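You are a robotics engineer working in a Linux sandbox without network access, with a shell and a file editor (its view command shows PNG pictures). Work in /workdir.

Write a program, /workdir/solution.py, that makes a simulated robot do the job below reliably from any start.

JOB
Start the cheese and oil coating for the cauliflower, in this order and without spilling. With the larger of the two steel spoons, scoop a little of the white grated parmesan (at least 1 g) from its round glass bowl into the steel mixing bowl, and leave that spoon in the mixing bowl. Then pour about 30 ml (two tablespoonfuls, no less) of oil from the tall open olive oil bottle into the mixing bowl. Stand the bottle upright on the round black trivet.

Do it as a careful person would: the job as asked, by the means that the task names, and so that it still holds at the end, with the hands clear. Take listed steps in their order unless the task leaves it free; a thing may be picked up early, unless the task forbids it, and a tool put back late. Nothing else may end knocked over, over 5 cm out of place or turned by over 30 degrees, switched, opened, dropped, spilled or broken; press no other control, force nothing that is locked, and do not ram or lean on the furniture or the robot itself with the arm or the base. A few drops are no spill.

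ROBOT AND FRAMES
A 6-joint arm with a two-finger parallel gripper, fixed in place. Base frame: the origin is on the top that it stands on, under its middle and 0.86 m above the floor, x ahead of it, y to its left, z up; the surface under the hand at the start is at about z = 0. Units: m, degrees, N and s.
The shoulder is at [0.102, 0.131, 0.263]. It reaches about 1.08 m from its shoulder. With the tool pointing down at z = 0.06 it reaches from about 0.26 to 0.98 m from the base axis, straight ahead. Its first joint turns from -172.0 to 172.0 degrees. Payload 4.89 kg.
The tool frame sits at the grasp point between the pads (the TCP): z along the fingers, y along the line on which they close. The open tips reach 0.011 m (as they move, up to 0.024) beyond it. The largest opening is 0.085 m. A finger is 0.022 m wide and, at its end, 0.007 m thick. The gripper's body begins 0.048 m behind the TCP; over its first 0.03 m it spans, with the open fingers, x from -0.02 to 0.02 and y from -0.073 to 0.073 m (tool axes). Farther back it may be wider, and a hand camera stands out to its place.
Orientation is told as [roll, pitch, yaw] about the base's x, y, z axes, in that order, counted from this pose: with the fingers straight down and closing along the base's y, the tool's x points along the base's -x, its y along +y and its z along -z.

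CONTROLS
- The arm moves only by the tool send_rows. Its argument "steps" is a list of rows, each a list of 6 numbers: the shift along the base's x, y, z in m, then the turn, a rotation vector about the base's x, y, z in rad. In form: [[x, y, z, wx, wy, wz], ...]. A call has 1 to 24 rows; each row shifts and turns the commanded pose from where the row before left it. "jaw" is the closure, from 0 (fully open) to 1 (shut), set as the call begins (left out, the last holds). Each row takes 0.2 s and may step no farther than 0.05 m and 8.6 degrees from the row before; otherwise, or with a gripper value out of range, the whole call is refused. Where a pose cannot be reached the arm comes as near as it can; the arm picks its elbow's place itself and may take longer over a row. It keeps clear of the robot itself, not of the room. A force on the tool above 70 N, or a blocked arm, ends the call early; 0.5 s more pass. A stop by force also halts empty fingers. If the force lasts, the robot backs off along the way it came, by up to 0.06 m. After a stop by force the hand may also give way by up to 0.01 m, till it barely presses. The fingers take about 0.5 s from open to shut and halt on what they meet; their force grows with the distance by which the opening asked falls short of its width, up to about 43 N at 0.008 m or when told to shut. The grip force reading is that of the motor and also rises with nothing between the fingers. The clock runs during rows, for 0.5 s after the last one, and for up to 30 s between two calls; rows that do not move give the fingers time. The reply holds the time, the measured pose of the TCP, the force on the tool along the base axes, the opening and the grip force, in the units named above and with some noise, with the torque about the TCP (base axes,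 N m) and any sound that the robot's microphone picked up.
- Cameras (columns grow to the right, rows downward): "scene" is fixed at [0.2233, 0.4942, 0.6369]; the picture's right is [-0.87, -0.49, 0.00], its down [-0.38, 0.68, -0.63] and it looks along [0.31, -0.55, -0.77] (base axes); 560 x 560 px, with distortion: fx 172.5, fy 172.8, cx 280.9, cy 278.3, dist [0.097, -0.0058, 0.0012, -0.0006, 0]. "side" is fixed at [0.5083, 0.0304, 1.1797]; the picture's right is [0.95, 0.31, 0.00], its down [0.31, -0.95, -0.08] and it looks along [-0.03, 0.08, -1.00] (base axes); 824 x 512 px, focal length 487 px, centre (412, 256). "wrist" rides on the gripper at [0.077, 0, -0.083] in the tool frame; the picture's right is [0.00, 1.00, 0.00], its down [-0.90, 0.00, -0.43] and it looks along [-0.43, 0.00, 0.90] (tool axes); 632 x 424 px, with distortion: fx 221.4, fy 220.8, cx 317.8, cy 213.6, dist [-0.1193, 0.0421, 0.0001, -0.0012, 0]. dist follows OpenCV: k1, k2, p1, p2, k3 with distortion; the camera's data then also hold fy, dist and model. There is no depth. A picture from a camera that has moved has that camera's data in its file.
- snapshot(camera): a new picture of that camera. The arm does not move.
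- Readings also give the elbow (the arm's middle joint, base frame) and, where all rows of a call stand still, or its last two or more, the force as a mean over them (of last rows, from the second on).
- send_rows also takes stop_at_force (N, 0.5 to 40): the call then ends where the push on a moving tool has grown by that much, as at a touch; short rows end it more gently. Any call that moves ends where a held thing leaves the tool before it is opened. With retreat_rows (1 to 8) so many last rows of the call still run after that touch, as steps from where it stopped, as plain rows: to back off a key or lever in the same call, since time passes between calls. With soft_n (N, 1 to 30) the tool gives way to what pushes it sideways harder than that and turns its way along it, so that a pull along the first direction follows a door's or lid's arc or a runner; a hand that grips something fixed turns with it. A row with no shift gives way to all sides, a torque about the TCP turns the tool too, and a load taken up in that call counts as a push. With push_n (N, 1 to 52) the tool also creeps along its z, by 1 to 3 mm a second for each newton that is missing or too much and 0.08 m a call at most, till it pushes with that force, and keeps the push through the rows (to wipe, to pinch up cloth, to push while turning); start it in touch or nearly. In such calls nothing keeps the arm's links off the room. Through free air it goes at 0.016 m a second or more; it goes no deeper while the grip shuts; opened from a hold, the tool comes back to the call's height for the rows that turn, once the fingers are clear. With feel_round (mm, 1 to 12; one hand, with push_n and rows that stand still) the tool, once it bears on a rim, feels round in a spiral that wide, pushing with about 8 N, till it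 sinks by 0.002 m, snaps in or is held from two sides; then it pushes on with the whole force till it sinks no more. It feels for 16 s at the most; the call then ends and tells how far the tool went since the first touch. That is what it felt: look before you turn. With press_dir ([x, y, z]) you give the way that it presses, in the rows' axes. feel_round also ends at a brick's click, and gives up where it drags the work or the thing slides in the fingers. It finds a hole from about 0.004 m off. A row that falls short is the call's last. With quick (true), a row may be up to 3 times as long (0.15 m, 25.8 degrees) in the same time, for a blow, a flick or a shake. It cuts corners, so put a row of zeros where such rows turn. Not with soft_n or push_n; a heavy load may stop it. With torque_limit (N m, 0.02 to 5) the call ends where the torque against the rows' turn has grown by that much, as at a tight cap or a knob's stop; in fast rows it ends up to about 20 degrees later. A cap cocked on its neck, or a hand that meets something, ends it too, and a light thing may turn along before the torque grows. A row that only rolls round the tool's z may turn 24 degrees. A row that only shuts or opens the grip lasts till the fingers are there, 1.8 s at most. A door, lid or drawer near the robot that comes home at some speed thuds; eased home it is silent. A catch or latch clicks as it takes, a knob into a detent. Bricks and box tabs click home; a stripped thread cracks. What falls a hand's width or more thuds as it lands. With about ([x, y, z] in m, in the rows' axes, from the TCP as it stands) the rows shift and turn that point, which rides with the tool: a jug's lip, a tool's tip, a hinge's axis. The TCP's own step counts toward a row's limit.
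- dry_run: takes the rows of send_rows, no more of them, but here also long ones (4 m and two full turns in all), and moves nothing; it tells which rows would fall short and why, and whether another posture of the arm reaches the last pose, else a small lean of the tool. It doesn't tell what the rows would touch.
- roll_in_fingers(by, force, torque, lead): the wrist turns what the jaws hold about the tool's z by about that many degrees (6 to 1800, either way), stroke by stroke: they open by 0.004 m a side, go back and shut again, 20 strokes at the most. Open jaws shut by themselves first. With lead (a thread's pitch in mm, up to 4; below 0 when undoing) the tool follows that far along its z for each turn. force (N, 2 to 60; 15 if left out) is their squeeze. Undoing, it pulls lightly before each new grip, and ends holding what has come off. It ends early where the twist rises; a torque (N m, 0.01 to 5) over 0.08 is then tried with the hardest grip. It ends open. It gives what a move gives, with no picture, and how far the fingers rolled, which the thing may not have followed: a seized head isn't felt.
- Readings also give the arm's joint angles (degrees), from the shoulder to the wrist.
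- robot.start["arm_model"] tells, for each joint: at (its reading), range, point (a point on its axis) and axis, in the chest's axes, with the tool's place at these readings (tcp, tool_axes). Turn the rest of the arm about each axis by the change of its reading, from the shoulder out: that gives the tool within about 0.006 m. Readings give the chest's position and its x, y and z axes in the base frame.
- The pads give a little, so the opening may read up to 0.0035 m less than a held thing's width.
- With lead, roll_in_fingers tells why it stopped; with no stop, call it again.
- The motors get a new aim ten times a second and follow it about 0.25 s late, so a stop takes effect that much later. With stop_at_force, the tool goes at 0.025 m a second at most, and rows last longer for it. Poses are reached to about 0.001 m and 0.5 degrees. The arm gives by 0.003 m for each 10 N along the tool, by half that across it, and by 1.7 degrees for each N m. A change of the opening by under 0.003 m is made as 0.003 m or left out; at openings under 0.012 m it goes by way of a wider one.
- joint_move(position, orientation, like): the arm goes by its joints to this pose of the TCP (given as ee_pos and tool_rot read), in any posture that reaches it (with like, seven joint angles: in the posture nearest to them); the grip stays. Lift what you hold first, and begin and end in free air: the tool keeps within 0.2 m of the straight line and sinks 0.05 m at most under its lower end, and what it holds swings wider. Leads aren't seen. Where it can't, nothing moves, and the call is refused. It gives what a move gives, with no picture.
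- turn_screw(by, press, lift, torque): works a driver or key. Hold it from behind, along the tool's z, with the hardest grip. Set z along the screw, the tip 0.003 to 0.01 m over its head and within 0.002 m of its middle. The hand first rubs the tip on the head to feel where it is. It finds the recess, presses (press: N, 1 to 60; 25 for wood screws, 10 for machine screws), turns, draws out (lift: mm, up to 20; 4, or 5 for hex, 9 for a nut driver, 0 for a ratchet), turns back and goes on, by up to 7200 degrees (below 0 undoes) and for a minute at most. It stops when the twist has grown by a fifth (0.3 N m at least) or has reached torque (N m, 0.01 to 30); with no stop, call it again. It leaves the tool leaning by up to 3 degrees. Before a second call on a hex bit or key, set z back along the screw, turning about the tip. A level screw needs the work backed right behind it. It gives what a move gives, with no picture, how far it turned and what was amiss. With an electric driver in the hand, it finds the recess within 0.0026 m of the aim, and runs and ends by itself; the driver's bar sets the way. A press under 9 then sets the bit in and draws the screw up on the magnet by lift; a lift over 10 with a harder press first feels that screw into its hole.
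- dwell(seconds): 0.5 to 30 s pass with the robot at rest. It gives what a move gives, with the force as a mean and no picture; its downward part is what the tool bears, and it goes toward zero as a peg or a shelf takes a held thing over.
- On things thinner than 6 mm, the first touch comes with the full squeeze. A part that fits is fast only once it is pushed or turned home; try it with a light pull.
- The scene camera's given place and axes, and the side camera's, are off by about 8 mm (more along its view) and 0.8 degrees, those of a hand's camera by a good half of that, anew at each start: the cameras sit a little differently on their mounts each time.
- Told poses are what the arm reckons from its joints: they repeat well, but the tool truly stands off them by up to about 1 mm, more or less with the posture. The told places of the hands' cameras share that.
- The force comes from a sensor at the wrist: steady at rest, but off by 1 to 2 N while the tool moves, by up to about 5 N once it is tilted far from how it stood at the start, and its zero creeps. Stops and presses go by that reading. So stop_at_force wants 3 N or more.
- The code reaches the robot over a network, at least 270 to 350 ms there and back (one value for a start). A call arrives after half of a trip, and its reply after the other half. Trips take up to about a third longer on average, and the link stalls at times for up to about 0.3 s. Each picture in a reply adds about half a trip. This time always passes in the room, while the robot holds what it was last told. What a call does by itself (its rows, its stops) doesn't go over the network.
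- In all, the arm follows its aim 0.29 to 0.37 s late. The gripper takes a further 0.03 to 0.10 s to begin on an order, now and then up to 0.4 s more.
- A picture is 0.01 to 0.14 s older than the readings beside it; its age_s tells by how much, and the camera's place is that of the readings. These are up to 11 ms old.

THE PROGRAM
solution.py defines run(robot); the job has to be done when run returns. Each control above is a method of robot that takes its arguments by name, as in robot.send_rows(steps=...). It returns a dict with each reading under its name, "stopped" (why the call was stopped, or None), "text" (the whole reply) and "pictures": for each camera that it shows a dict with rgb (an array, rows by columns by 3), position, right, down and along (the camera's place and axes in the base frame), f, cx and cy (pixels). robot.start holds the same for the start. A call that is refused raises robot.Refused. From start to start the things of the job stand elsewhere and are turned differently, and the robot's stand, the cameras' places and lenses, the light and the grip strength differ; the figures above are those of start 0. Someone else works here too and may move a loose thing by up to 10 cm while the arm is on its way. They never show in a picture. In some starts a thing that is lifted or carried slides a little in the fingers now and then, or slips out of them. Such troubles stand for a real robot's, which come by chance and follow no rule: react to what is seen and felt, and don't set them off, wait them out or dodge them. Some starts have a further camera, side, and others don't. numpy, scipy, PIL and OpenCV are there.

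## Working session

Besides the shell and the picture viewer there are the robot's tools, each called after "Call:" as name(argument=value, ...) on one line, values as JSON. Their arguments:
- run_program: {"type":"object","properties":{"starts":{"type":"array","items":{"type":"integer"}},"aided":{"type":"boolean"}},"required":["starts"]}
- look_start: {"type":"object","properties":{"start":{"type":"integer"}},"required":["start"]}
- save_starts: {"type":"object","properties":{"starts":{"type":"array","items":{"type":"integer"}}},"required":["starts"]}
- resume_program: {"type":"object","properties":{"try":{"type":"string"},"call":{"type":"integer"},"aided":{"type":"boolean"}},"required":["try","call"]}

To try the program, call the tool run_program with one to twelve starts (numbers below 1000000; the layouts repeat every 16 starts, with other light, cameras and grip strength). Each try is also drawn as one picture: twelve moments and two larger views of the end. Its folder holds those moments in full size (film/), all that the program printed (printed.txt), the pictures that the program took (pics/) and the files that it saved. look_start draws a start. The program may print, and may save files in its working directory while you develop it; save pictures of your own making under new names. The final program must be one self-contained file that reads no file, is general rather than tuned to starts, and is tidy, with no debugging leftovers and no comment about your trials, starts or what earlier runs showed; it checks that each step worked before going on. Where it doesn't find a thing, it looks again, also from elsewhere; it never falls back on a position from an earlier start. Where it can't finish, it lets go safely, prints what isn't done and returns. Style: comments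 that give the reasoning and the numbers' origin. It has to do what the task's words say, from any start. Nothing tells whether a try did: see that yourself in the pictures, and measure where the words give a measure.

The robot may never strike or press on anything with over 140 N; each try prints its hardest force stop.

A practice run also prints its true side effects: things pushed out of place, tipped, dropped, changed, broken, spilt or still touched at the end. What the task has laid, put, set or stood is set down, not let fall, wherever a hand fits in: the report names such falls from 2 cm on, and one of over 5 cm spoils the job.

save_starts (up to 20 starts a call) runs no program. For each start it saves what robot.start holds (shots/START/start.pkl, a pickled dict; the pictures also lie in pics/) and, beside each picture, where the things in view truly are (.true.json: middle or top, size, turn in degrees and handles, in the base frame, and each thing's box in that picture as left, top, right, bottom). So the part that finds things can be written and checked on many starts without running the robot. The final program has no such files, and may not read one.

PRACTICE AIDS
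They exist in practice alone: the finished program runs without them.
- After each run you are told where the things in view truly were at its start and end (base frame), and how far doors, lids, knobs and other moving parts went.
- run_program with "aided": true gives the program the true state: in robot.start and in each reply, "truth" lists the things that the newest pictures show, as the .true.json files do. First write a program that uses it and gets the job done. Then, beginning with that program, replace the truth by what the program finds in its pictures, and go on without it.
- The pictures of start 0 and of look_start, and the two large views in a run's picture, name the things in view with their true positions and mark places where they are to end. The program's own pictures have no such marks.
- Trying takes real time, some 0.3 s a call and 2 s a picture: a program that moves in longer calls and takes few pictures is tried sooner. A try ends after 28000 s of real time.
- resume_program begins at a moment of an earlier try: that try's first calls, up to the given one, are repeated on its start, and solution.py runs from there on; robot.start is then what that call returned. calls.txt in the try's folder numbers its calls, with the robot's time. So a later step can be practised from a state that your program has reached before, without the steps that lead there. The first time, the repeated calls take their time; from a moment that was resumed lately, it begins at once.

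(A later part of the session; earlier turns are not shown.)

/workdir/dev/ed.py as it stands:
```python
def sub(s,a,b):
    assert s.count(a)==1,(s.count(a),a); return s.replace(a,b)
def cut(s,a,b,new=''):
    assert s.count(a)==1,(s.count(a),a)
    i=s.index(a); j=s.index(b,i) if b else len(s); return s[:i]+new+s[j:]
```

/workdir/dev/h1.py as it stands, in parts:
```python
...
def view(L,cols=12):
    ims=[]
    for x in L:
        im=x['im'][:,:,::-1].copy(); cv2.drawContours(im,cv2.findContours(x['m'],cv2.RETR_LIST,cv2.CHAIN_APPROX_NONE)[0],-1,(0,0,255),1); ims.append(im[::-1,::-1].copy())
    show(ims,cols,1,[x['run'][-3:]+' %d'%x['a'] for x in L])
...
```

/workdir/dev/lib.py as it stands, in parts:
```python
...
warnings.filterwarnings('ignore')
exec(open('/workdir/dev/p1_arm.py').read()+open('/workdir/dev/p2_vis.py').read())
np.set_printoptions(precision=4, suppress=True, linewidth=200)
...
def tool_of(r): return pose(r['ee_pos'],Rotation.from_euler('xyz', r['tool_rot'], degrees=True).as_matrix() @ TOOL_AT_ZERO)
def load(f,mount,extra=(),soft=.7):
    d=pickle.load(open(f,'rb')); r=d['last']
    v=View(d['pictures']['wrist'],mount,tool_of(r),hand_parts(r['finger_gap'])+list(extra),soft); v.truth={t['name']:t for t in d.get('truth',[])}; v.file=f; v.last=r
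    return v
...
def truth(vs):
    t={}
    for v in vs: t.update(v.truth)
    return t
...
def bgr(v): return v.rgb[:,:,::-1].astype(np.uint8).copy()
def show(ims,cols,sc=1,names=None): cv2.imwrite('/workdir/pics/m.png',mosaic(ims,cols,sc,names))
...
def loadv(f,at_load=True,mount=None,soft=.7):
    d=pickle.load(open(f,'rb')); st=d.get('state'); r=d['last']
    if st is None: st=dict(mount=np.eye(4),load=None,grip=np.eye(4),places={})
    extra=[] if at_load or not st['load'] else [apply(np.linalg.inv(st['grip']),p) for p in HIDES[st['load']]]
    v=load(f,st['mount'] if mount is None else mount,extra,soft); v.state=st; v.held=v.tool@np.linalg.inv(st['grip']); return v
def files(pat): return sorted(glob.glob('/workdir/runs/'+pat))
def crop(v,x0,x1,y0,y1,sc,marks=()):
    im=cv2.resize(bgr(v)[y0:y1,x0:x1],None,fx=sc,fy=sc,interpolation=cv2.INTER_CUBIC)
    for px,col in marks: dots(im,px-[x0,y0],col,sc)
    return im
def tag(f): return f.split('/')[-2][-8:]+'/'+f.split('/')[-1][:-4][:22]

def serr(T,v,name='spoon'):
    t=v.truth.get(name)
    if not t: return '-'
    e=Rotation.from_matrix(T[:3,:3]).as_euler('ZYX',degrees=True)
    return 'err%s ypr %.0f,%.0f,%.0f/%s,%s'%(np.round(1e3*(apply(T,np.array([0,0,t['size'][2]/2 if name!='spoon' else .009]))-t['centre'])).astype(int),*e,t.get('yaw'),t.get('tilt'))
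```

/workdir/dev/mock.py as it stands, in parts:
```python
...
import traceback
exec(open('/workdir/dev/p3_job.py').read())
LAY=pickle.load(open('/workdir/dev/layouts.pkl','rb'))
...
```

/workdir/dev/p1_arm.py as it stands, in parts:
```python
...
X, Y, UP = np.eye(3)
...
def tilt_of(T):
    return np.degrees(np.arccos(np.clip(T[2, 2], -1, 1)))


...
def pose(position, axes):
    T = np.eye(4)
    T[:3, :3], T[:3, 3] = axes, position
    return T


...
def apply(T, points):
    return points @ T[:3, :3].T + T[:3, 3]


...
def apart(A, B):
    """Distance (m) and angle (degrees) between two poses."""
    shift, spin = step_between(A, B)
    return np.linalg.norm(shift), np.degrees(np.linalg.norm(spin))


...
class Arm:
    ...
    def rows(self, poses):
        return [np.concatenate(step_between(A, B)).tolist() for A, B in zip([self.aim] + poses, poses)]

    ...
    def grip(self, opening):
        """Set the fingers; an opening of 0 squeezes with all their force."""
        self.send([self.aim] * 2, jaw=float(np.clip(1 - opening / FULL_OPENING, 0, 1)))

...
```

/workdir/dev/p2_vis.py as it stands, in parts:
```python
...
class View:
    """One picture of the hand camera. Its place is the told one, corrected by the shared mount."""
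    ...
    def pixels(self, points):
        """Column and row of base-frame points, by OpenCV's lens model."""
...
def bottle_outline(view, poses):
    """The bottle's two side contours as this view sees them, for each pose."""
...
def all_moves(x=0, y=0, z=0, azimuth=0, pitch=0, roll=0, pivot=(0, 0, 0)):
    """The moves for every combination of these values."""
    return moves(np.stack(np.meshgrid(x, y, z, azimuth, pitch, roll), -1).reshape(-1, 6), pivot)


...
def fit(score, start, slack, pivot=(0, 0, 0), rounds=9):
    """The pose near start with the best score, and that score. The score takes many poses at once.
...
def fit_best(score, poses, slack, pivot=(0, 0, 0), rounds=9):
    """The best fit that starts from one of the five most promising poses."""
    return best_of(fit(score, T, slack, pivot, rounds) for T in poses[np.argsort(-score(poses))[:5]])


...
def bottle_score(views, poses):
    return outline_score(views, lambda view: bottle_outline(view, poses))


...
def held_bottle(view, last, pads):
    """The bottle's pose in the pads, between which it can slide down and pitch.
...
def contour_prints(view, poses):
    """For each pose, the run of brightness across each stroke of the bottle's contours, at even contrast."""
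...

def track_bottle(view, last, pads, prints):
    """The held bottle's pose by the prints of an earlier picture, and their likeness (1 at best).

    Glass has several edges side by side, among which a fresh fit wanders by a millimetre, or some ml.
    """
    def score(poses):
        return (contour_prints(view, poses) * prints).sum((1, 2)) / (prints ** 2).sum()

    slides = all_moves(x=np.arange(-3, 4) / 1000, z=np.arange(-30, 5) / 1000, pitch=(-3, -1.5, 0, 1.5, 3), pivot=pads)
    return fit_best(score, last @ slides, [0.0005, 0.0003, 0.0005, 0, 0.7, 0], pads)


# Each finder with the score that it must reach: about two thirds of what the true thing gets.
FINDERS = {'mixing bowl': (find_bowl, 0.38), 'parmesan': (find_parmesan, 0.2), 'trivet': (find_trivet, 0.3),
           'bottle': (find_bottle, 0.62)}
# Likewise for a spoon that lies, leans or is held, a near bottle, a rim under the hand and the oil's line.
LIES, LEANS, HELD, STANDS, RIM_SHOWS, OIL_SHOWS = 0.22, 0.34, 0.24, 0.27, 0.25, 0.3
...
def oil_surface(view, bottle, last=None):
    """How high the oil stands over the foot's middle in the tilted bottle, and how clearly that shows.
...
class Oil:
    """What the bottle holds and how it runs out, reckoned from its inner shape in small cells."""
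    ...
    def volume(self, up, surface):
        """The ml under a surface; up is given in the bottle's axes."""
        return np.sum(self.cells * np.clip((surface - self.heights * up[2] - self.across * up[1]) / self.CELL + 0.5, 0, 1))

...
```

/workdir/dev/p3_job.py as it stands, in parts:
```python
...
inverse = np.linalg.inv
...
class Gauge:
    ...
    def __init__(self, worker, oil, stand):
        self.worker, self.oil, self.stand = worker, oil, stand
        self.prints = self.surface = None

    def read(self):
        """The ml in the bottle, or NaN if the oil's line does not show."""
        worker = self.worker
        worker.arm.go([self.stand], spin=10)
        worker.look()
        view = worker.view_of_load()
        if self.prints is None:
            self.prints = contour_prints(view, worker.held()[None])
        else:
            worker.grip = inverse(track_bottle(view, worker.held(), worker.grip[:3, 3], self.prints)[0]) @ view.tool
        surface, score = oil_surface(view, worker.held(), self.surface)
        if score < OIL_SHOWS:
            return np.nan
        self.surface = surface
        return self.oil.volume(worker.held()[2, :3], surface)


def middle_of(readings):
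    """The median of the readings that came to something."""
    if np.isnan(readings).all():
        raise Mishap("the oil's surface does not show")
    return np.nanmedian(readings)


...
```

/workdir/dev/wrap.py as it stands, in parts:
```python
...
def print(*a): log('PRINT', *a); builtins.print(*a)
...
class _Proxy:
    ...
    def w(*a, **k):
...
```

```bash
cd /workdir/dev; cat t86.py; ls ../runs/027_start342/*.pkl | sed -n 26,40p; ls ../runs/027_start338/*.pkl | tail -32 | head -18; python3 - <<'EOF'
import pickle,glob
for f in sorted(glob.glob('/workdir/runs/027_start338/v1[0-4]*.pkl')):
    d=pickle.load(open(f,'rb'))
    t=[t for t in d.get('truth',[]) if 'bottle' in t['name']]
    print(f[-28:], d['last']['ee_pos'], t[0] if t and '132' in f else (t[0]['centre'],t[0]['tilt']) if t else None)
EOF
```

```text
from lib import *
def hb2(view,last,pads):
    def score(poses):
        angle=np.degrees(np.arccos(np.clip(poses[:,:3,2]@last[:3,2],-1,1)))
        return bottle_score([view],poses)-10*strayed(poses,last,pads)-PEN*angle
    slack=[0.001,0.0015,0.002,0,1,0]
    poses=last@all_moves(y=(-.0025,0,.0025),pitch=np.arange(-8,9),pivot=pads)[:,None]@all_moves(z=np.arange(-0.1,0.01,0.001))
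    return best_of([fit(score,last,slack,pads),fit_best(score,poses.reshape(-1,4,4),slack,pads)])
PEN=0.008
def desc(T,v,pads):
    rel=np.linalg.inv(v.held)@T; e=Rotation.from_matrix(rel[:3,:3]).as_rotvec(degrees=True); g=np.linalg.inv(T)@v.tool
    t=v.truth.get('olive oil bottle'); err=1000*(apply(T,.144*UP)-t['centre']) if t else np.zeros(3)
    return e[0],e[1],1000*(g[2,3]-pads[2]),1000*g[1,3],np.linalg.norm(err),tilt_of(T)-t.get('tilt',0) if t else 0
R=[]
for f in files('02[0-6]_start*/v*check_bottle*')[int(sys.argv[1])::2]:
    v=loadv(f,soft=1.2); pads=v.state['grip'][:3,3]
    (A,a),(B,b)=held_bottle(v,v.held,pads),hb2(v,v.held,pads)
    R.append((tag(f),tilt_of(v.held),a,desc(A,v,pads),b,desc(B,v,pads)))
    pickle.dump(R,open('/tmp/hb%s.pkl'%sys.argv[1],'wb'))
../runs/027_start342/v094_take_bottle-add_oil.pkl
../runs/027_start342/v098_check_bottle-take_bottle.pkl
../runs/027_start342/v100_check_bottle-take_bottle.pkl
../runs/027_start342/v114_put_back-add_oil.pkl
../runs/027_start342/v125_search_bottle-add_oil.pkl
../runs/027_start342/v129_search_bottle-add_oil.pkl
../runs/027_start342/v133_search_bottle-add_oil.pkl
../runs/027_start342/v137_take_bottle-add_oil.pkl
../runs/027_start342/v140_take_bottle-add_oil.pkl
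../runs/027_start342/v144_check_bottle-take_bottle.pkl
../runs/027_start342/v146_check_bottle-take_bottle.pkl
../runs/027_start342/v153_locate-come_to_pour.pkl
../runs/027_start342/v161_check_bottle-first_readings.pkl
../runs/027_start342/v163_read-_gread2.pkl
../runs/027_start342/v165_read-_gread2.pkl
../runs/027_start338/v099_check_bottle-take_bottle.pkl
../runs/027_start338/v103_locate-come_to_pour.pkl
../runs/027_start338/v108_check_bottle-first_readings.pkl
../runs/027_start338/v110_read-_gread2.pkl
../runs/027_start338/v112_read-_gread2.pkl
../runs/027_start338/v114_read-_gread2.pkl
../runs/027_start338/v116_read-_gread2.pkl
../runs/027_start338/v118_read-_gread2.pkl
../runs/027_start338/v120_read-_gread2.pkl
../runs/027_start338/v124_read-_gread2.pkl
../runs/027_start338/v126_read-_gread2.pkl
../runs/027_start338/v128_read-_gread2.pkl
../runs/027_start338/v132_read-_gread2.pkl
../runs/027_start338/v134_read-_gread2.pkl
../runs/027_start338/v136_read-_gread2.pkl
../runs/027_start338/v138_read-_gread2.pkl
../runs/027_start338/v140_read-_gread2.pkl
../runs/027_start338/v142_read-_gread2.pkl
v103_locate-come_to_pour.pkl [0.6561, -0.1367, 0.2476] ([0.657, -0.139, 0.267], 0)
ck_bottle-first_readings.pkl [0.5973, -0.2845, 0.1738] ([0.592, -0.29, 0.176], 72)
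art338/v110_read-_gread2.pkl [0.5864, -0.2919, 0.1778] ([0.582, -0.297, 0.18], 72)
art338/v112_read-_gread2.pkl [0.5875, -0.2915, 0.1748] ([0.583, -0.296, 0.177], 73)
art338/v114_read-_gread2.pkl [0.5884, -0.291, 0.1736] ([0.584, -0.296, 0.175], 73)
art338/v116_read-_gread2.pkl [0.5885, -0.2913, 0.1717] ([0.583, -0.296, 0.174], 74)
art338/v118_read-_gread2.pkl [0.5891, -0.2899, 0.1688] ([0.584, -0.295, 0.17], 76)
art338/v120_read-_gread2.pkl [0.59, -0.29, 0.1664] ([0.585, -0.295, 0.169], 76)
art338/v124_read-_gread2.pkl [0.5885, -0.2907, 0.172] ([0.584, -0.295, 0.174], 74)
art338/v126_read-_gread2.pkl [0.59, -0.2903, 0.1689] ([0.585, -0.295, 0.171], 75)
art338/v128_read-_gread2.pkl [0.5898, -0.2902, 0.1667] ([0.585, -0.295, 0.168], 76)
art338/v132_read-_gread2.pkl [0.5886, -0.2905, 0.1722] {'name': 'olive oil bottle', 'centre': [0.584, -0.295, 0.174], 'size': [0.062, 0.062, 0.288], 'yaw': 121.0, 'tilt': 74, 'foot_top_z': [0.105, 0.242]}
art338/v134_read-_gread2.pkl [0.5895, -0.2903, 0.1691] ([0.585, -0.295, 0.171], 75)
art338/v136_read-_gread2.pkl [0.5895, -0.2895, 0.1672] ([0.584, -0.294, 0.169], 76)
art338/v138_read-_gread2.pkl [0.5884, -0.2908, 0.1718] ([0.584, -0.296, 0.174], 75)
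art338/v140_read-_gread2.pkl [0.5895, -0.2897, 0.1693] ([0.585, -0.294, 0.171], 75)
art338/v142_read-_gread2.pkl [0.5895, -0.2897, 0.1669] ([0.585, -0.294, 0.169], 76)
147_locate-set_on_trivet.pkl [0.5511, -0.1315, 0.2487] ([0.552, -0.132, 0.236], 1)
eck_bottle-set_on_trivet.pkl [0.5511, -0.1315, 0.2487] ([0.552, -0.132, 0.236], 1)
```

```bash
cd /workdir/dev; cat > t90.py <<'EOF'
from lib import *
ims=[];names=[]
for n in ('128','134','136','140'):
    f=files('027_start338/v%s*'%n)[0]; v=loadv(f)
    print(f, v.truth['olive oil bottle'], v.last['finger_gap'], v.last['tool_rot'], v.last['torque'])
    ims.append(bgr(v)); names.append(n)
show(ims,2,1,names)
EOF
python3 t90.py
```

```text
/workdir/runs/027_start338/v128_read-_gread2.pkl {'name': 'olive oil bottle', 'centre': [0.585, -0.295, 0.168], 'size': [0.062, 0.062, 0.288], 'yaw': 121.0, 'tilt': 76, 'foot_top_z': [0.104, 0.233]} 0.0612 [-87.9, 13.3, 39.9] [-0.43, -0.01, 0.12]
/workdir/runs/027_start338/v134_read-_gread2.pkl {'name': 'olive oil bottle', 'centre': [0.585, -0.295, 0.171], 'size': [0.062, 0.062, 0.288], 'yaw': 121.0, 'tilt': 75, 'foot_top_z': [0.104, 0.238]} 0.0612 [-87.7, 14.4, 39.9] [-0.42, 0.0, -0.03]
/workdir/runs/027_start338/v136_read-_gread2.pkl {'name': 'olive oil bottle', 'centre': [0.584, -0.294, 0.169], 'size': [0.062, 0.062, 0.288], 'yaw': 121.0, 'tilt': 76, 'foot_top_z': [0.105, 0.232]} 0.0612 [-87.9, 13.1, 39.9] [-0.5, -0.07, 0.03]
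/workdir/runs/027_start338/v140_read-_gread2.pkl {'name': 'olive oil bottle', 'centre': [0.585, -0.294, 0.171], 'size': [0.062, 0.062, 0.288], 'yaw': 121.0, 'tilt': 75, 'foot_top_z': [0.104, 0.238]} 0.0612 [-87.6, 14.3, 40.0] [-0.44, -0.04, 0.11]
```

View /workdir/pics/m.png

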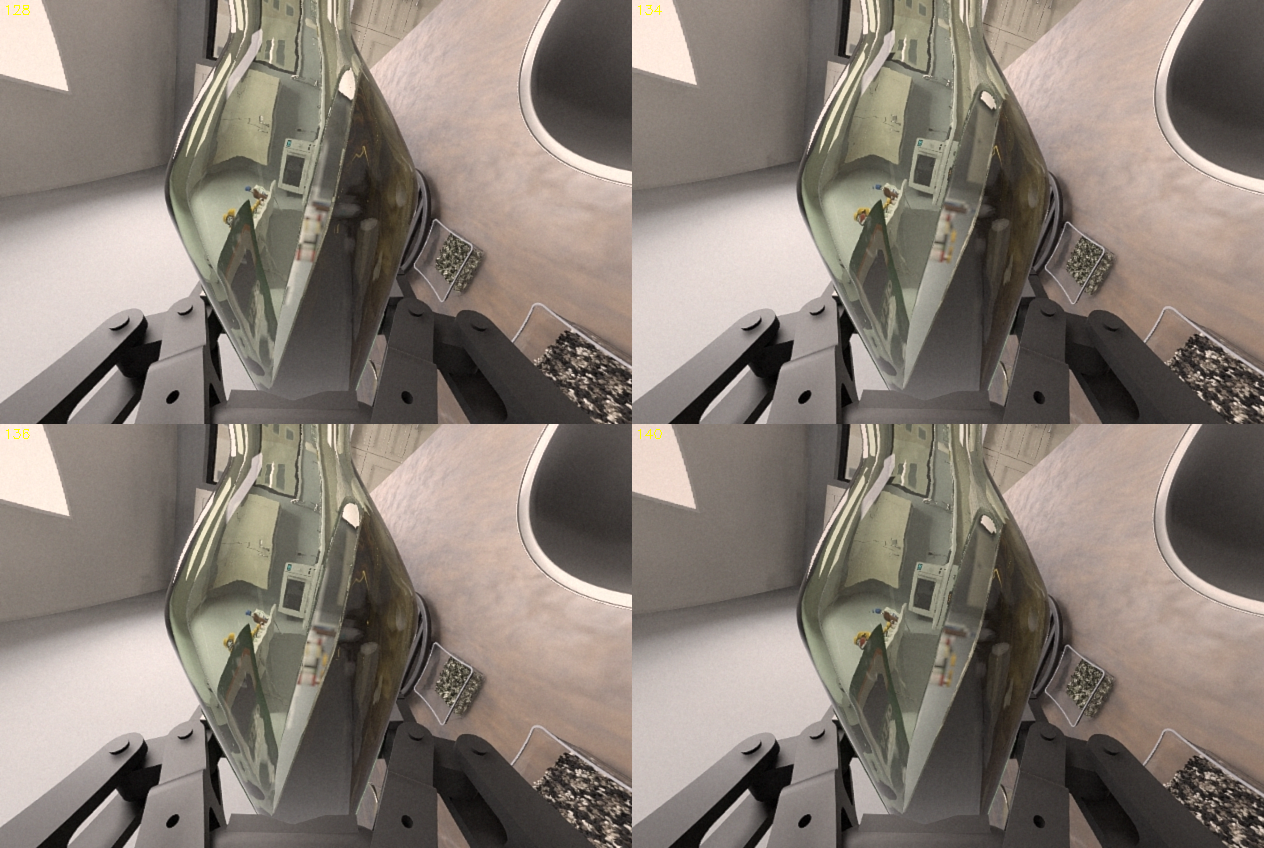

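```bash
cd /workdir/dev; cat > t91.py <<'EOF'
from lib import *
for run in ('027_start338','027_start342'):
    d=pickle.load(open('/workdir/runs/%s/v000_start.pkl'%run,'rb'))
    p=d['pictures']['wrist']; v0=View(p,np.eye(4),tool_of(d['last']),[])
    C0=np.linalg.inv(v0.tool)@v0.told; print(C0[:3,3])
    for f in files(run+'/v*pkl')[1:]:
        v=loadv(f); C=np.linalg.inv(v.tool)@v.told; D=C@np.linalg.inv(C0)
        if run.endswith('338') or 'check' in f: print(tag(f)[9:],np.round(1000*(C[:3,3]-C0[:3,3]),1),np.round(Rotation.from_matrix(D[:3,:3]).as_rotvec(degrees=True),2))
print({k:(v if k!='rgb' else 0) for k,v in pickle.load(open(f,'rb'))['pictures']['wrist'].items()})
EOF
python3 t91.py
```

```text
[ 0.0768 -0.0006 -0.0826]
v001___init__-_init2 [ 0.1  0.  -0.1] [ 0.01 -0.02  0.03]
v003_survey-_run_modul [-0.  -0.1  0.1] [-0.06  0.    0.03]
v007_survey-_run_modul [0.5 0.1 0.4] [-0.12 -0.01  0.03]
v010_survey-_run_modul [ 0.2  0.3 -0.3] [ 0.03  0.02 -0.01]
v013_survey-_run_modul [-0.1  0.5  0.1] [0.12 0.08 0.06]
v016_survey-_run_modul [0.3 0.5 0.1] [ 0.08 -0.08 -0.  ]
v019_survey-_run_modul [-0.6  0.1 -0.2] [ 0.13 -0.01 -0.02]
v022_survey-_run_modul [-0.3  0.8 -0.1] [ 0.22 -0.11  0.  ]
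v026_search_spoon-add_ [-0.9  0.7  0.2] [-0.03 -0.06  0.02]
v029_search_spoon-add_ [0.6 0.7 0.4] [-0.06 -0.14 -0.02]
v032_search_spoon-add_ [ 0.2  0.8 -1.5] [-0.19 -0.02 -0.  ]
v036_grasp_spoon-<gene [ 0.1  1.2 -0. ] [-0.04 -0.17  0.11]
v040_pick_spoon-add_ch [0.2 1.3 0.2] [-0.02 -0.12  0.05]
v044_locate-bring_over [-0.7  0.2  0. ] [ 0.07 -0.02  0.07]
v048_bring_over-scoop [-0.2  0.7 -0.5] [-0.03 -0.14  0.03]
v052_scoop-spoon_over [-0.3  1.1  0.1] [-0.04 -0.13  0.09]
v056_locate-bring_over [0.1 1.3 0.2] [-0.   -0.14 -0.  ]
v060_bring_over-tip_ou [0.4 1.  0.1] [-0.1  -0.09  0.  ]
v063_tip_out-tip_out [ 0.9  0.9 -0.6] [-0.06 -0.08  0.11]
v069_locate-leave_in_b [0.5 1.2 0.3] [-0.07 -0.13  0.02]
v078_search_bottle-add [-0.2  0.9 -0.2] [-0.07 -0.08  0.03]
v082_search_bottle-add [-0.2  0.7  0.4] [-0.01  0.05 -0.02]
v086_search_bottle-add [-0.1  1.   0.5] [-0.01 -0.19  0.04]
v090_take_bottle-add_o [-0.6  0.9 -0.1] [ 0.02 -0.03 -0.03]
v093_take_bottle-add_o [-0.2  0.8  0.3] [ 0.01 -0.1  -0.01]
v097_check_bottle-take [-0.3  0.7 -0.1] [ 0.02 -0.05 -0.01]
v099_check_bottle-take [-0.6  0.5  0.2] [-0.1  -0.03 -0.01]
v103_locate-come_to_po [-0.4  0.5  0.4] [-0.05 -0.    0.01]
v108_check_bottle-firs [0.8 1.  0.6] [ 0.   -0.08 -0.01]
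v110_read-_gread2 [0.1 1.3 0.2] [ 0.04 -0.09  0.04]
v112_read-_gread2 [ 0.3  0.8 -0.1] [ 0.02 -0.02  0.  ]
v114_read-_gread2 [0.2 1.6 0.3] [-0.   -0.11 -0.04]
v116_read-_gread2 [ 0.2  0.9 -0.1] [ 0.   -0.05  0.  ]
v118_read-_gread2 [0.3 1.2 0.2] [ 0.01 -0.06  0.03]
v120_read-_gread2 [ 0.1  0.8 -0.1] [ 0.05 -0.03  0.02]
v124_read-_gread2 [-0.3  1.2  0.3] [-0.02 -0.1  -0.02]
v126_read-_gread2 [ 0.3  1.  -0. ] [-0.02 -0.1  -0.05]
v128_read-_gread2 [0.1 1.1 0.2] [-0.08 -0.02  0.02]
v132_read-_gread2 [ 0.1  1.4 -0. ] [-0.06 -0.02  0.03]
v134_read-_gread2 [0.5 0.7 0.1] [-0.08 -0.09 -0.03]
v136_read-_gread2 [ 0.3  1.3 -0.1] [-0.04 -0.05 -0.01]
v138_read-_gread2 [0.2 1.  0.2] [ 0.04 -0.11  0.02]
v140_read-_gread2 [ 0.2  0.9 -0.3] [-0.07 -0.03 -0.05]
v142_read-_gread2 [-0.1  1.1 -0.1] [-0.05 -0.07  0.01]
v147_locate-set_on_tri [-0.2  1.1 -0.2] [-0.11 -0.07  0.03]
v148_check_bottle-set_ [-0.2  1.1 -0.3] [-0.11 -0.07  0.03]
v150_put_back-add_oil [-0.4  1.2 -0.2] [-0.02 -0.07  0.03]
v161_search_bottle-add [-0.6  0.9 -0.1] [ 0.08 -0.03 -0.01]
v165_search_bottle-add [-1.3  0.6  0.7] [-0.09 -0.04 -0.01]
v169_search_bottle-add [0.1 1.7 0. ] [0.13 0.01 0.07]
v173_take_bottle-add_o [-0.4  0.6 -0.3] [-0.05 -0.02 -0.05]
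v176_take_bottle-add_o [-0.4  0.7  0.2] [-0.08 -0.04  0.01]
v180_check_bottle-take [-0.3  0.8  0.1] [ 0.05 -0.05 -0.01]
v182_check_bottle-take [-0.1  0.8  0.4] [-0.06 -0.05  0.  ]
v186_locate-set_on_tri [-0.5  1.5 -0.3] [-0.07 -0.09  0.03]
v187_check_bottle-set_ [-0.5  1.5 -0.3] [-0.08 -0.09  0.03]
v195_set_on_trivet-add [-0.4  1.2  0.1] [ 0.01 -0.09 -0.  ]
v198_locate-set_on_tri [0.  1.2 0.4] [-0.03 -0.11  0.03]
[ 0.0762 -0.0003 -0.0814]
v098_check_bottle-take [-0.1  0.8 -0.4] [ 0.   -0.07 -0.02]
v100_check_bottle-take [-0.4  0.8 -0. ] [ 0.01 -0.05 -0.01]
v144_check_bottle-take [-0.6  1.2 -0.2] [ 0.05 -0.03 -0.02]
v146_check_bottle-take [-0.4  0.9 -0.2] [ 0.05 -0.03  0.  ]
v161_check_bottle-firs [ 0.5  0.9 -0. ] [-0.07 -0.07 -0.03]
v203_check_bottle-set_ [-0.6  0.7 -0.3] [ 0.11 -0.13 -0.  ]
{'position': array([0.5376, 0.1278, 0.2768]), 'right': array([ 0.3035, -0.9528, -0.0061]), 'down': array([-0.8674, -0.2736, -0.4158]), 'along': array([ 0.3946,  0.1314, -0.9094]), 'f': 221.4, 'cx': 317.8, 'cy': 213.6, 'fy': 220.8, 'dist': array([-0.1193,  0.0421,  0.0001, -0.0012,  0.    ]), 'model': 'radial', 'age_s': 0.029, 'rgb': 0}
```

```bash
cd /workdir/dev; cat > t92.py <<'EOF'
from lib import *
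for d in sorted(glob.glob('/workdir/runs/027_start*')):
    out=[]
    for f in sorted(glob.glob(d+'/v*pkl')):
        x=pickle.load(open(f,'rb')); p=x['pictures']['wrist']; r=x['last']
        told=pose(p['position'],Rotation.from_matrix(np.column_stack([p['right'],p['down'],p['along']])).as_matrix())
        C=np.linalg.inv(tool_of(r))@told
        if not out: C0=C
        out.append([r['time'],*(1000*(C[:3,3]-C0[:3,3])),*Rotation.from_matrix(C[:3,:3]@C0[:3,:3].T).as_rotvec(degrees=True)])
    o=np.array(out)
    print(d[-3:],np.round(1000*C0[:3,3],1),*[np.round(o[(o[:,0]>a)&(o[:,0]<=b)][:,1:4].mean(0),1) for a,b in ((-1,1),(1,20),(20,45),(45,90),(90,180),(180,400))],np.round(o[o[:,0]>45][:,4:].mean(0),2),np.round(o[o[:,0]>45][:,1:4].std(0),2))
EOF
python3 t92.py
```

```text
336 [ 77.2   0.5 -82.3] [0. 0. 0.] [-0.2  0.  -0.3] [ 0.3 -0.2 -0.5] [-0.  -0.3 -0.1] [ 0.2 -0.5 -0.4] [-0.7 -0.4 -1. ] [ 0.01 -0.   -0.06] [0.46 0.43 0.51]
337 [ 77.1   0.2 -82.8] [0. 0. 0.] [-0.1  0.3  0.2] [ 0.4 -0.2  0.1] [-0.7 -0.1  0.1] [-0.5 -0.5  0.2] [-0.5  0.2 -0.7] [ 0.   -0.08  0.  ] [0.5  0.45 0.5 ]
338 [ 76.8  -0.6 -82.6] [ 0.  0. -0.] [0.1 0.2 0.1] [-0.2  0.5 -0.1] [-0.1  0.8 -0.2] [-0.1  0.9  0.1] [-0.1  1.1  0.1] [-0.03 -0.07  0.01] [0.42 0.31 0.34]
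339 [ 77.2   0.4 -82.7] [ 0.   0.1 -0. ] [-0.3  0.1  0.1] [ 0.  -0.5 -0. ] [-0.1 -0.3  0.1] [-0.4 -0.3  0.2] [-0.9 -0.4 -0.5] [0.11 0.06 0.1 ] [0.47 0.52 0.42]
340 [ 76.8   0.3 -82.4] [0. 0. 0.] [-0.   0.2 -0.3] [ 0.5  0.2 -0.6] [ 0.3 -0.1 -0.4] [ 0.2 -0.2 -0.2] [-0.3 -0.4 -0.9] [-0.06 -0.02  0.08] [0.38 0.48 0.42]
341 [ 77.5   0.  -82.7] [-0.  0. -0.] [-0.6  0.4  0. ] [-0.3 -0.  -0.3] [-0.9  0.1  0.1] [-0.9 -0.2 -0.3] [-0.9  0.1 -0.6] [0.07 0.   0.  ] [0.29 0.33 0.34]
342 [ 76.2  -0.3 -81.4] [-0.  0. -0.] [ 0.3  0.1 -0. ] [-0.4  0.2 -0.1] [ 0.4  0.  -0.1] [-0.1  0.7 -0.2] [ 0.1  0.8 -0.2] [ 0.01 -0.06 -0.01] [0.46 0.33 0.24]
343 [ 77.    0.4 -82.4] [0. 0. 0.] [-0.3 -0.4 -0.3] [-0.   0.1 -0.3] [-0.4 -0.3 -0.2] [-0.3 -0.3 -0.5] [-0.3 -0.7 -0.9] [-0.11 -0.09 -0.12] [0.29 0.35 0.36]
344 [ 76.8   0.6 -82.6] [ 0. -0. -0.] [-0.2 -0.2 -0. ] [ 0.7 -0.4  0.4] [ 0.5 -0.8 -0.1] [-0.  -0.5 -0.2] [-0.4 -0.4 -0.2] [ 0.09  0.17 -0.03] [0.47 0.46 0.26]
345 [ 76.9   0.2 -82.6] [-0.  0. -0.] [-0.2 -0.2 -0.2] [0.2 0.3 0. ] [-0.2 -0.5 -0.2] [-0.1 -0.2 -0.4] [-0.1 -0.6 -0.6] [0.07 0.03 0.  ] [0.32 0.28 0.3 ]
346 [ 76.5  -0.8 -82.5] [ 0.  -0.1  0. ] [ 0.3  0.5 -0.1] [-0.3  0.8 -0. ] [ 0.2  1.2 -0.1] [ 0.4  1.1 -0.1] [ 0.   1.1 -0.1] [-0.01  0.08  0.02] [0.34 0.29 0.24]
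347 [ 76.5   0.5 -82.7] [ 0.1  0.  -0. ] [ 0.1 -0.4  0. ] [0.3 0.2 0. ] [ 0.1 -0.3  0.2] [-0.1 -0.7 -0.2] [ 0.3 -1.  -0.6] [-0.06 -0.11 -0.09] [0.36 0.39 0.35]
```

```bash
cd /workdir/dev; cat > t93.py <<'EOF'
from lib import *
oil=Oil()
def track2(view,last,pads,prints):
    def score(poses):
        return (contour_prints(view, poses) * prints).sum((1, 2)) / (prints ** 2).sum()
    s0=score(last[None])[0]
    T,s=track_bottle(view,last,pads,prints)
    return T,s,s0
dirs=[d for d in sorted(glob.glob('/workdir/runs/02[0-7]_start*')) if glob.glob(d+'/v*read-*')]
R={}
for d in dirs[int(sys.argv[1])::2]:
    gs=[];grip=None;rows=[]
    for f in sorted(glob.glob(d+'/v*pkl')):
        if 'first_readings' in f: gs=[];grip=None
        if 'read-' not in f: continue
        v=loadv(f)
        if grip is None: grip=v.state['grip']
        g=next((g for g in gs if apart(g['T'],v.tool)[1]<0.45),None)
        if g is None:
            g=dict(T=v.tool,he=np.linalg.inv(v.tool)@v.told,id=len(gs),surf=None); gs.append(g)
            held=v.tool@np.linalg.inv(grip); g['pr']=contour_prints(v,held[None]); s=s0=1; vol0=None; mv=np.zeros(4)
        else:
            tool=v.told@np.linalg.inv(g['he']); last=tool@np.linalg.inv(grip)
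            held,s,s0=track2(v,last,grip[:3,3],g['pr']); 
            su,sc=oil_surface(v,last,g['surf']); vol0=oil.volume(last[2,:3],su) if sc>OIL_SHOWS else np.nan
            new=np.linalg.inv(held)@tool; mv=np.array([*(1000*(new[:3,3]-grip[:3,3])),apart(new,grip)[1]])
            if s>s0+0.08: grip=new
        su,sc=oil_surface(v,held,g['surf']); vol=oil.volume(held[2,:3],su) if sc>OIL_SHOWS else np.nan
        if sc>OIL_SHOWS: g['surf']=su
        t=v.truth.get('olive oil bottle'); tc=apply(np.linalg.inv(v.tool),np.array(t['centre']))*1000 if t else np.zeros(3)
        rows.append((int(f.split('/v')[-1][:3]),g['id'],s,s0,vol,vol if vol0 is None else vol0,mv,tc))
    R[d[-12:]]=rows
    pickle.dump(R,open('/tmp/tr%s.pkl'%sys.argv[1],'wb'))
EOF
export OMP_NUM_THREADS=1; ls -d ../runs/02[0-7]_start* | while read d; do ls $d/v*read-* >/dev/null 2>&1 && echo $d; done | wc -l; (timeout 560 python3 t93.py 0 & timeout 560 python3 t93.py 1; wait)
```

```text
64
```

```bash
cd /workdir/dev; cat > t94.py <<'EOF'
import pickle,numpy as np
np.set_printoptions(precision=1,suppress=True,linewidth=200)
R={**pickle.load(open('/tmp/tr0.pkl','rb')),**pickle.load(open('/tmp/tr1.pkl','rb'))}; print(len(R))
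A=[r for rows in R.values() for r in rows if r[2]<1]
s=np.array([[r[2],r[3]] for r in A]); print(len(A),np.percentile(s,[0,1,5,25,50,90],axis=0).round(2).tolist())
mv=np.array([r[6] for r in A]); print('move sd',mv[s[:,1]>.7].std(0).round(3).tolist(), 'vol diff sd',np.nanstd([r[4]-r[5] for r in A if r[3]>.7]))
for k,rows in sorted(R.items()):
    for i,r in enumerate(rows):
        if r[2]<1 and (r[3]<0.8 or r[2]-r[3]>0.05): print(k,r[0],r[1],'%.2f %.2f vol %.0f %.0f'%r[2:6],r[6],r[7]-rows[0][7])
print([(r[0],round(r[4]),round(r[5])) for r in R['027_start338']])
EOF
python3 t94.py
```

```text
64
521 [[0.72, 0.45], [0.9, 0.89], [0.94, 0.93], [0.98, 0.97], [0.99, 0.98], [1.0, 1.0]]
move sd [0.329, 0.045, 0.055, 0.251] vol diff sd 0.5124019263995948
022_start283 92 2 0.72 0.45 vol 361 348 [ 1.6 -0.1  6.5  2.4] [-6.1  0.3  0.7]
022_start283 94 3 0.78 0.72 vol 365 361 [ 2.3 -0.3  0.1  2.1] [-6.4  0.6  0.6]
022_start283 96 4 0.80 0.74 vol 363 361 [ 2.6 -0.1  0.4  2.8] [-5.2  0.4  0.3]
022_start283 100 2 0.74 0.73 vol 358 357 [-0.3 -0.1 -0.1  0.6] [-5.8 -0.3  0.8]
022_start283 102 3 0.79 0.74 vol 363 360 [ 2.6 -0.3  0.3  2.5] [-5.9 -0.   0.8]
[(110, 383, 383), (112, 386, 386), (114, 380, 380), (116, 384, 384), (118, 384, 384), (120, 387, 387), (124, 371, 371), (126, 368, 368), (128, 371, 371), (132, 355, 355), (134, 355, 355), (136, 357, 357), (138, 355, 355), (140, 354, 354), (142, 357, 358)]
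```

```bash
cd /workdir/dev; cat > e_v10b.py <<'EOF'
from ed import sub, cut
s = open('p2_vis.py').read()
s = cut(s, 'def track_bottle(', '# Each finder with the score', '''def track_bottle(view, last, pads, prints):
    """The held bottle's pose by the prints of an earlier picture, and their likeness (1 at best).

    Glass has several edges side by side, among which a fresh fit wanders by a millimetre, or some ml.
    A slide of a millimetre takes the likeness under 0.85; above that, the last pose stands.
    """
    def score(poses):
        return (contour_prints(view, poses) * prints).sum((1, 2)) / (prints ** 2).sum()

    if score(last[None])[0] > 0.85:
        return last, score(last[None])[0]
    slides = all_moves(x=np.arange(-3, 4) / 1000, z=np.arange(-30, 5) / 1000, pitch=(-3, -1.5, 0, 1.5, 3), pivot=pads)
    return fit_best(score, last @ slides, [0.0005, 0.0002, 0.0005, 0, 0.7, 0], pads)


''')
open('p2_vis.py', 'w').write(s)
s = open('p3_job.py').read()
s = sub(s, 'self.prints = self.surface = None', 'self.prints = self.surface = self.to_tool = None')
s = cut(s, '''        if self.prints is None:
            self.prints = contour_prints''', '\n\ndef middle_of', '''        if self.prints is None:
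            self.prints, self.to_tool = contour_prints(view, worker.held()[None]), inverse(view.told) @ view.tool
        tool = view.told @ self.to_tool       # the hand settles by some tenths of a millimetre after its reading
        bottle = track_bottle(view, tool @ inverse(worker.grip), worker.grip[:3, 3], self.prints)[0]
        worker.grip = inverse(bottle) @ tool
        surface, score = oil_surface(view, bottle, self.surface)
        if score < OIL_SHOWS:
            return np.nan
        self.surface = surface
        return self.oil.volume(bottle[2, :3], surface)
''')
open('p3_job.py', 'w').write(s)
EOF
PYTHONPATH=. python3 e_v10b.py; cat > t95.py <<'EOF'
from lib import *
# how likeness falls with a small slide
v=loadv(files('027_start338/v120*')[0]); w=loadv(files('027_start338/v128*')[0])
pr=contour_prints(v,v.held[None]); last=w.told@np.linalg.inv(v.told)@v.held
for ax in 'xyz':
    P=last@all_moves(**{ax:np.array([0,.25,.5,1,1.5,2,3])/1000}); print(ax,((contour_prints(w,P)*pr).sum((1,2))/(pr**2).sum()).round(2))
ims=[]
for n in ('098','100'):
    v=loadv(files('027_start342/v%s*'%n)[0],soft=1.2); pads=v.state['grip'][:3,3]
    T,s=held_bottle(v,v.held,pads); print(n,s,serr(T,v,'olive oil bottle'),serr(v.held,v,'olive oil bottle'))
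    for p in (-3,0,3,6,9):
        A,a=fit(lambda P:bottle_score([v],P),v.held@all_moves(pitch=p,pivot=pads)[0],[.0015,.0015,.002,0,0,0],pads); print('  ',p,'%.2f'%a,serr(A,v,'olive oil bottle'))
    ims.append(crop(v,110,520,0,424,1.6,[(v.pixels(bottle_outline(v,T[None])),(0,0,255)),(v.pixels(bottle_outline(v,v.held[None])),(0,255,0))]))
show(ims,2)
EOF
python3 t95.py; grep -A22 -m1 "choose (" <(sed -n '/find_bottle/,$p' ../runs/027_start342/log.txt) | cut -c1-150 | grep -v snap | sed 's/real=[0-9]* //; s/q=\[[^]]*\] //'
```

```text
x [0.99 0.95 0.83 0.49 0.23 0.13 0.06]
y [ 0.99  0.84  0.48 -0.11 -0.06  0.18  0.16]
z [0.99 0.96 0.88 0.61 0.4  0.44 0.44]
098 0.3994029670451069 err[-3 -2 -2] ypr -15,4,0/-105.0,0 err[-4  1  0] ypr -15,0,0/-105.0,0
   -3 0.39 err[ 0 -2 -3] ypr -15,-3,0/-105.0,0
   0 0.41 err[-1 -3 -3] ypr -15,0,0/-105.0,0
   3 0.43 err[-3 -2 -3] ypr -15,3,0/-105.0,0
   6 0.40 err[-4 -2 -1] ypr -15,6,0/-105.0,0
   9 0.31 err[ 1 -1  0] ypr -15,9,0/-105.0,0
100 0.42930502103236906 err[-2 -5 -2] ypr -15,9,0/-105.0,0 err[-3 -2 -1] ypr -15,4,0/-105.0,0
   -3 0.42 err[-1 -2 -2] ypr -15,1,0/-105.0,0
   0 0.42 err[-1 -2  0] ypr -15,4,0/-105.0,0
   3 0.43 err[-2 -3  0] ypr -15,7,0/-105.0,0
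   6 0.46 err[-2 -5 -1] ypr -15,10,0/-105.0,0
   9 0.43 err[-4 -5  0] ypr -15,13,0/-105.0,0
    choose (0, 0, 0, 10) room 0.040
#90 travel send_6 t=164.5 p=[0.7009, 0.0665, 0.2302] F=[-2.2, -0.4, 0.6] gap=0.0853  
    fit_bottle 0.64 [0.845 0.031 0.   ] err=[ 0 -1  0] yaw -14/-105.0 pitch,roll 0,0/0 cpu 0.1
#93 travel send_5 t=167.3 p=[0.7633, 0.0504, 0.15] F=[-1.6, 0.4, 1.1] gap=0.0853  
    fit_bottle 0.53 [0.842 0.031 0.   ] err=[-3 -1  0] yaw -15/-105.0 pitch,roll 0,0/0 cpu 0.1
#95 take_bottle send_10 t=170.8 p=[0.8419, 0.0309, 0.1199] F=[-1.2, 0.0, 1.2] gap=0.0853  
#96 grip send_2 t=172.6 p=[0.8416, 0.031, 0.1202] F=[-1.1, 1.45, 1.52] gap=0.0612  
#97 take_bottle send_6 t=174.7 p=[0.842, 0.0308, 0.1396] F=[-1.6, -0.5, -5.6] gap=0.0612  
    held_bottle 0.40 [0.833 0.031 0.019] err=[-3 -2 -2] yaw -15/-105.0 pitch,roll 4,0/0 cpu 0.9
#99 take_bottle send_8 t=178.7 p=[0.813, 0.0391, 0.2293] F=[-1.7, -0.1, -6.0] gap=0.0612  
    held_bottle 0.43 [0.795 0.039 0.109] err=[-2 -5 -2] yaw -15/-105.0 pitch,roll 9,0/0 cpu 0.9
#101 DRY ['reaches', '<genexpr>'] would fall short: row 23 (row 23: the arm would meet the robot's body; short by 0.005 m and 2.0 degrees; no clear po
#102 DRY ['reaches', '<genexpr>'] would fall short: row 24 (row 24: the arm would meet the robot's body; short by 0.005 m and 2.0 degrees; no clear po
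#103 DRY ['reaches', '<genexpr>'] would fall short: row 24 (row 24: the arm would meet the robot's body; short by 0.005 m and 2.0 degrees; no clear po
#104 DRY ['reaches', '<genexpr>'] would fall short: row 14, 15 (row 14: the arm would meet the robot's body; short by 0.015 m and 1.0 degrees; another
#105 DRY ['reaches', '<genexpr>'] would fall short: row 13, 14, 15 (row 13: the arm would meet the robot's body; short by 0.011 m and 1.0 degrees; ano
#106 DRY ['reaches', '<genexpr>'] would fall short: row 14, 15, 16 (row 14: the arm would meet the robot's body; short by 0.05 m and 0.0 degrees; anot
#107 DRY ['reaches', '<genexpr>'] would fall short: row 14, 15 (row 14: the arm would meet the robot's body; short by 0.005 m and 0.0 degrees; another
#108 DRY ['reaches', '<genexpr>'] would fall short: row 14, 15 (row 14: the arm would meet the robot's body; short by 0.005 m and 0.0 degrees; another
```

View /workdir/pics/m.png

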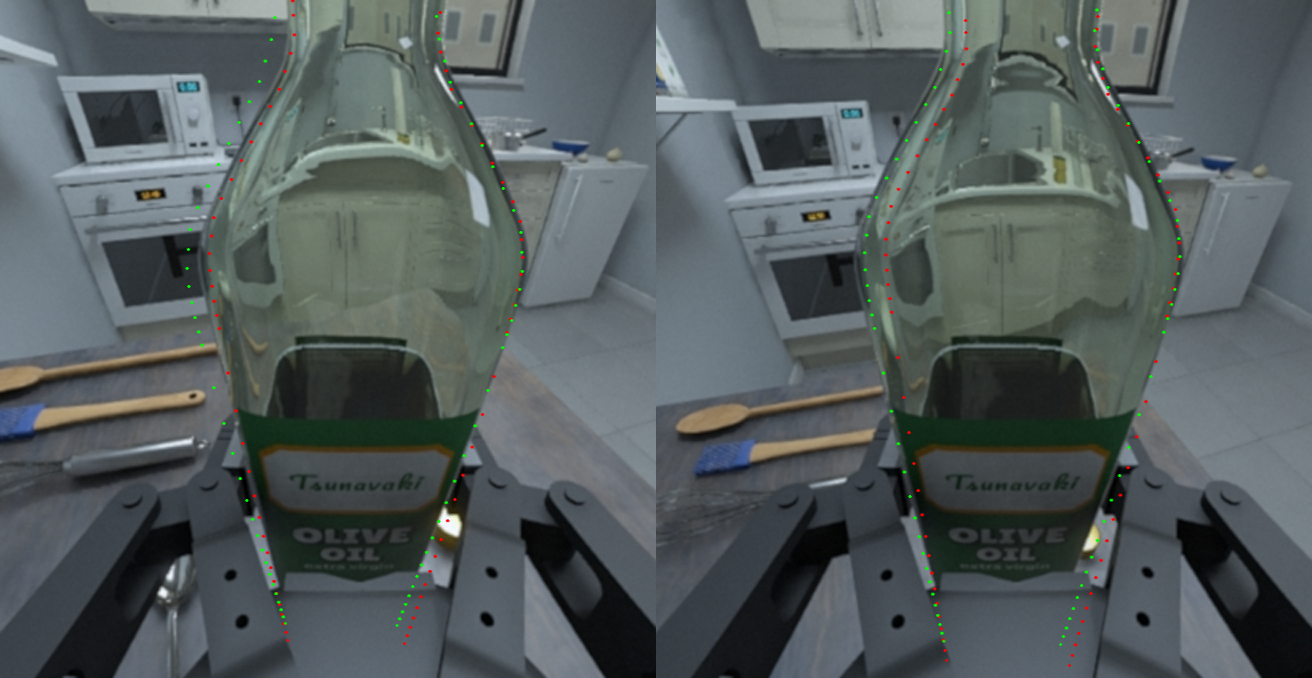

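```bash
cd /workdir/dev; cat > t96.py <<'EOF'
from lib import *
rows=[]
for d in sorted(glob.glob('/workdir/runs/0[12][0-9]_start*')):
    first=None;prev=''
    for f in sorted(glob.glob(d+'/v*pkl')):
        nm=f.split('/v')[-1][4:]
        if nm.startswith('take_bottle'): first=None
        if not ('check_bottle' in nm or 'put_back' in nm): continue
        x=pickle.load(open(f,'rb')); st=x.get('state')
        if not st or st['load']!='bottle': continue
        if first is None: first=st['grip']
        t={t['name']:t for t in x.get('truth',[])}.get('olive oil bottle')
        if not t: continue
        tool=tool_of(x['last']); H=tool@np.linalg.inv(first); c=apply(np.linalg.inv(H),np.array(t['centre']))-.144*UP
        rows.append((tag(f),tilt_of(H),t['tilt'],1000*c,tilt_of(tool@np.linalg.inv(st['grip']))))
print(len(rows))
up=[r for r in rows if r[1]<30]; 
print('tilt diff hist',np.unique([round(r[2]-r[1]) for r in up],return_counts=True))
print('tilted',np.unique([round(r[2]-r[1]) for r in rows if r[1]>30],return_counts=True))
c=np.array([r[3] for r in rows]); print(np.percentile(c,[1,5,50,95,99],axis=0).round(1))
for r in rows:
    if abs(r[2]-r[1])>2.5 or r[3][2]<-8 : print(r[0],'%.1f %s'%r[1:3],r[3].round(0),'%.1f'%r[4])
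EOF
python3 t96.py
```

```text
393
tilt diff hist (array([-2, -1,  0,  1,  2]), array([  1,  18, 221,  27,   1]))
tilted (array([-1,  0,  1]), array([24, 99,  2]))
[[ -4.   -2.7 -29.3]
 [ -3.   -1.2 -15.1]
 [  0.4  -0.   -0.3]
 [  3.4   0.8   0.7]
 [  4.5   1.3   1.2]]
start221/v048_check_bottle-take 0.2 0 [ -3.  -0. -22.] 0.2
start222/v075_check_bottle-set_ 1.7 2 [  2.   0. -11.] 0.2
start243/v048_check_bottle-take 0.0 0 [  1.  -1. -21.] 0.0
start243/v078_check_bottle-take 0.6 0 [  0.  -1. -23.] 0.6
start245/v059_check_bottle-gaug 73.9 74 [ -2.   0. -11.] 74.0
start245/v084_check_bottle-gaug 80.4 80 [ -2.  -0. -11.] 80.4
start252/v048_check_bottle-take 0.1 0 [ -0.   0. -15.] 0.1
start252/v050_check_bottle-take 0.1 0 [ -0.  -0. -15.] 0.8
start252/v059_check_bottle-gaug 73.8 74 [ -0.  -0. -23.] 73.8
start252/v103_check_bottle-gaug 74.4 74 [ -2.   0. -15.] 74.4
start252/v128_check_bottle-gaug 79.9 80 [ -2.  -0. -15.] 79.7
start260/v220_check_bottle-pour 76.5 77 [  3.  -0. -20.] 76.5
start260/v292_check_bottle-set_ 0.2 1 [  1.  -0. -11.] 0.2
start261/v278_check_bottle-pour 76.6 77 [  3.  -0. -11.] 76.5
start261/v313_check_bottle-set_ 1.4 1 [  3.   0. -18.] 0.2
start262/v114_check_bottle-pour 76.7 77 [ -4.  -0. -10.] 76.7
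start262/v149_check_bottle-set_ 0.7 0 [ -3.  -0. -10.] 0.2
start263/v140_check_bottle-set_ 0.3 1 [  3.   1. -12.] 0.2
start264/v110_check_bottle-pour 76.8 77 [  1.  -0. -10.] 76.8
start264/v145_check_bottle-set_ 1.0 0 [  1.  -0. -11.] 0.1
start265/v145_check_bottle-set_ 4.7 4 [  2.  -0. -14.] 0.2
start283/v060_check_bottle-firs 71.6 72 [  2.   0. -10.] 71.6
start283/v107_put_back-give_up 7.5 6 [  1.   0. -17.] 0.2
start299/v103_check_bottle-take 0.2 0 [  2.   1. -22.] 0.2
start299/v136_check_bottle-take 0.2 1 [  8.   1. -37.] 6.4
start299/v138_put_back-add_oil 0.2 1 [  9.   1. -37.] 9.2
start326/v095_check_bottle-take 0.1 0 [ -0.  -0. -13.] 0.1
start326/v097_check_bottle-take 0.1 0 [ -1.  -0. -12.] 4.5
start326/v112_check_bottle-firs 71.8 72 [ -1.   1. -19.] 71.7
start326/v154_check_bottle-set_ 1.9 1 [ -1.  -0. -29.] 0.3
start326/v156_put_back-add_oil 1.9 1 [ -1.  -0. -29.] 0.2
start328/v154_check_bottle-take 0.3 0 [  0.   0. -19.] 0.3
start328/v193_check_bottle-firs 72.0 72 [  2.   0. -16.] 72.0
start328/v227_check_bottle-set_ 3.0 2 [  1.   0. -16.] 0.2
start329/v151_check_bottle-set_ 0.6 1 [ -1.   0. -12.] 0.0
start338/v108_check_bottle-firs 71.9 72 [  2.  -0. -16.] 71.9
start338/v148_check_bottle-set_ 1.2 1 [  1.  -1. -37.] 0.2
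start338/v150_put_back-add_oil 1.2 1 [  1.  -1. -37.] 0.8
start338/v187_check_bottle-set_ 0.8 0 [  2.  -1. -11.] 0.2
```

```bash
cd /workdir/dev; cat > t97.py <<'EOF'
from lib import *
def hb3(view,taken,k=10):
    def score(poses):
        return bottle_score([view],poses)-k*np.linalg.norm(apply(np.linalg.inv(taken),poses[:,:3,3])[:,:2],axis=1)
    ticks=np.arange(-2,3)*0.002
    return fit_best(score,taken@all_moves(ticks,ticks[1:-1],np.arange(-0.1,0.01,0.001)),[0.001,0.001,0.001,0,0,0])
rows=[]
for d in sorted(glob.glob('/workdir/runs/0[12][0-9]_start*'))[int(sys.argv[1])::2]:
    first=None
    for f in sorted(glob.glob(d+'/v*pkl')):
        nm=f.split('/v')[-1][4:]
        if nm.startswith('take_bottle'): first=None
        if not ('check_bottle' in nm or 'put_back' in nm): continue
        v=loadv(f,soft=1.2); st=v.state
        if st['load']!='bottle': continue
        if first is None: first=st['grip']
        t=v.truth.get('olive oil bottle')
        if not t: continue
        H=v.tool@np.linalg.inv(first); c=apply(np.linalg.inv(H),np.array(t['centre']))
        t0=time.time(); T,s=hb3(v,H); e=apply(np.linalg.inv(T),np.array(t['centre']))-.144*UP
        rows.append((tag(f),s,1000*e,1000*(c-.144*UP),time.time()-t0))
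pickle.dump(rows,open('/tmp/hb%s.pkl'%sys.argv[1],'wb'))
EOF
export OMP_NUM_THREADS=1; (timeout 560 python3 t97.py 0 & timeout 560 python3 t97.py 1; wait); cat > t98.py <<'EOF'
import pickle,numpy as np
np.set_printoptions(precision=2,suppress=True,linewidth=200)
R=sorted(pickle.load(open('/tmp/hb0.pkl','rb'))+pickle.load(open('/tmp/hb1.pkl','rb')),key=lambda r:r[0]); print(len(R),np.mean([r[4] for r in R]))
print(np.percentile([r[1] for r in R],[0,1,5,50,95])); print(np.percentile([r[2] for r in R],[0,1,5,50,95,99,100],axis=0))
for r in R:
    if r[1]<.29 or np.abs(r[2]).max()>5: print(r[0],'%.2f'%r[1],r[2].round(0),r[3].round(0))
EOF
python3 t98.py
```

```text
393 0.4759637526883424
[0.33 0.34 0.37 0.44 0.55]
[[-4.31 -3.55 -2.68]
 [-2.86 -2.09 -1.88]
 [-1.56 -0.51 -1.09]
 [ 0.46  0.95  0.55]
 [ 1.87  2.71  2.24]
 [ 2.24  3.28  3.71]
 [ 2.55  4.22  9.1 ]]
start325/v109_check_bottle-firs 0.38 [2. 3. 9.] [ 1. -1. -7.]
```

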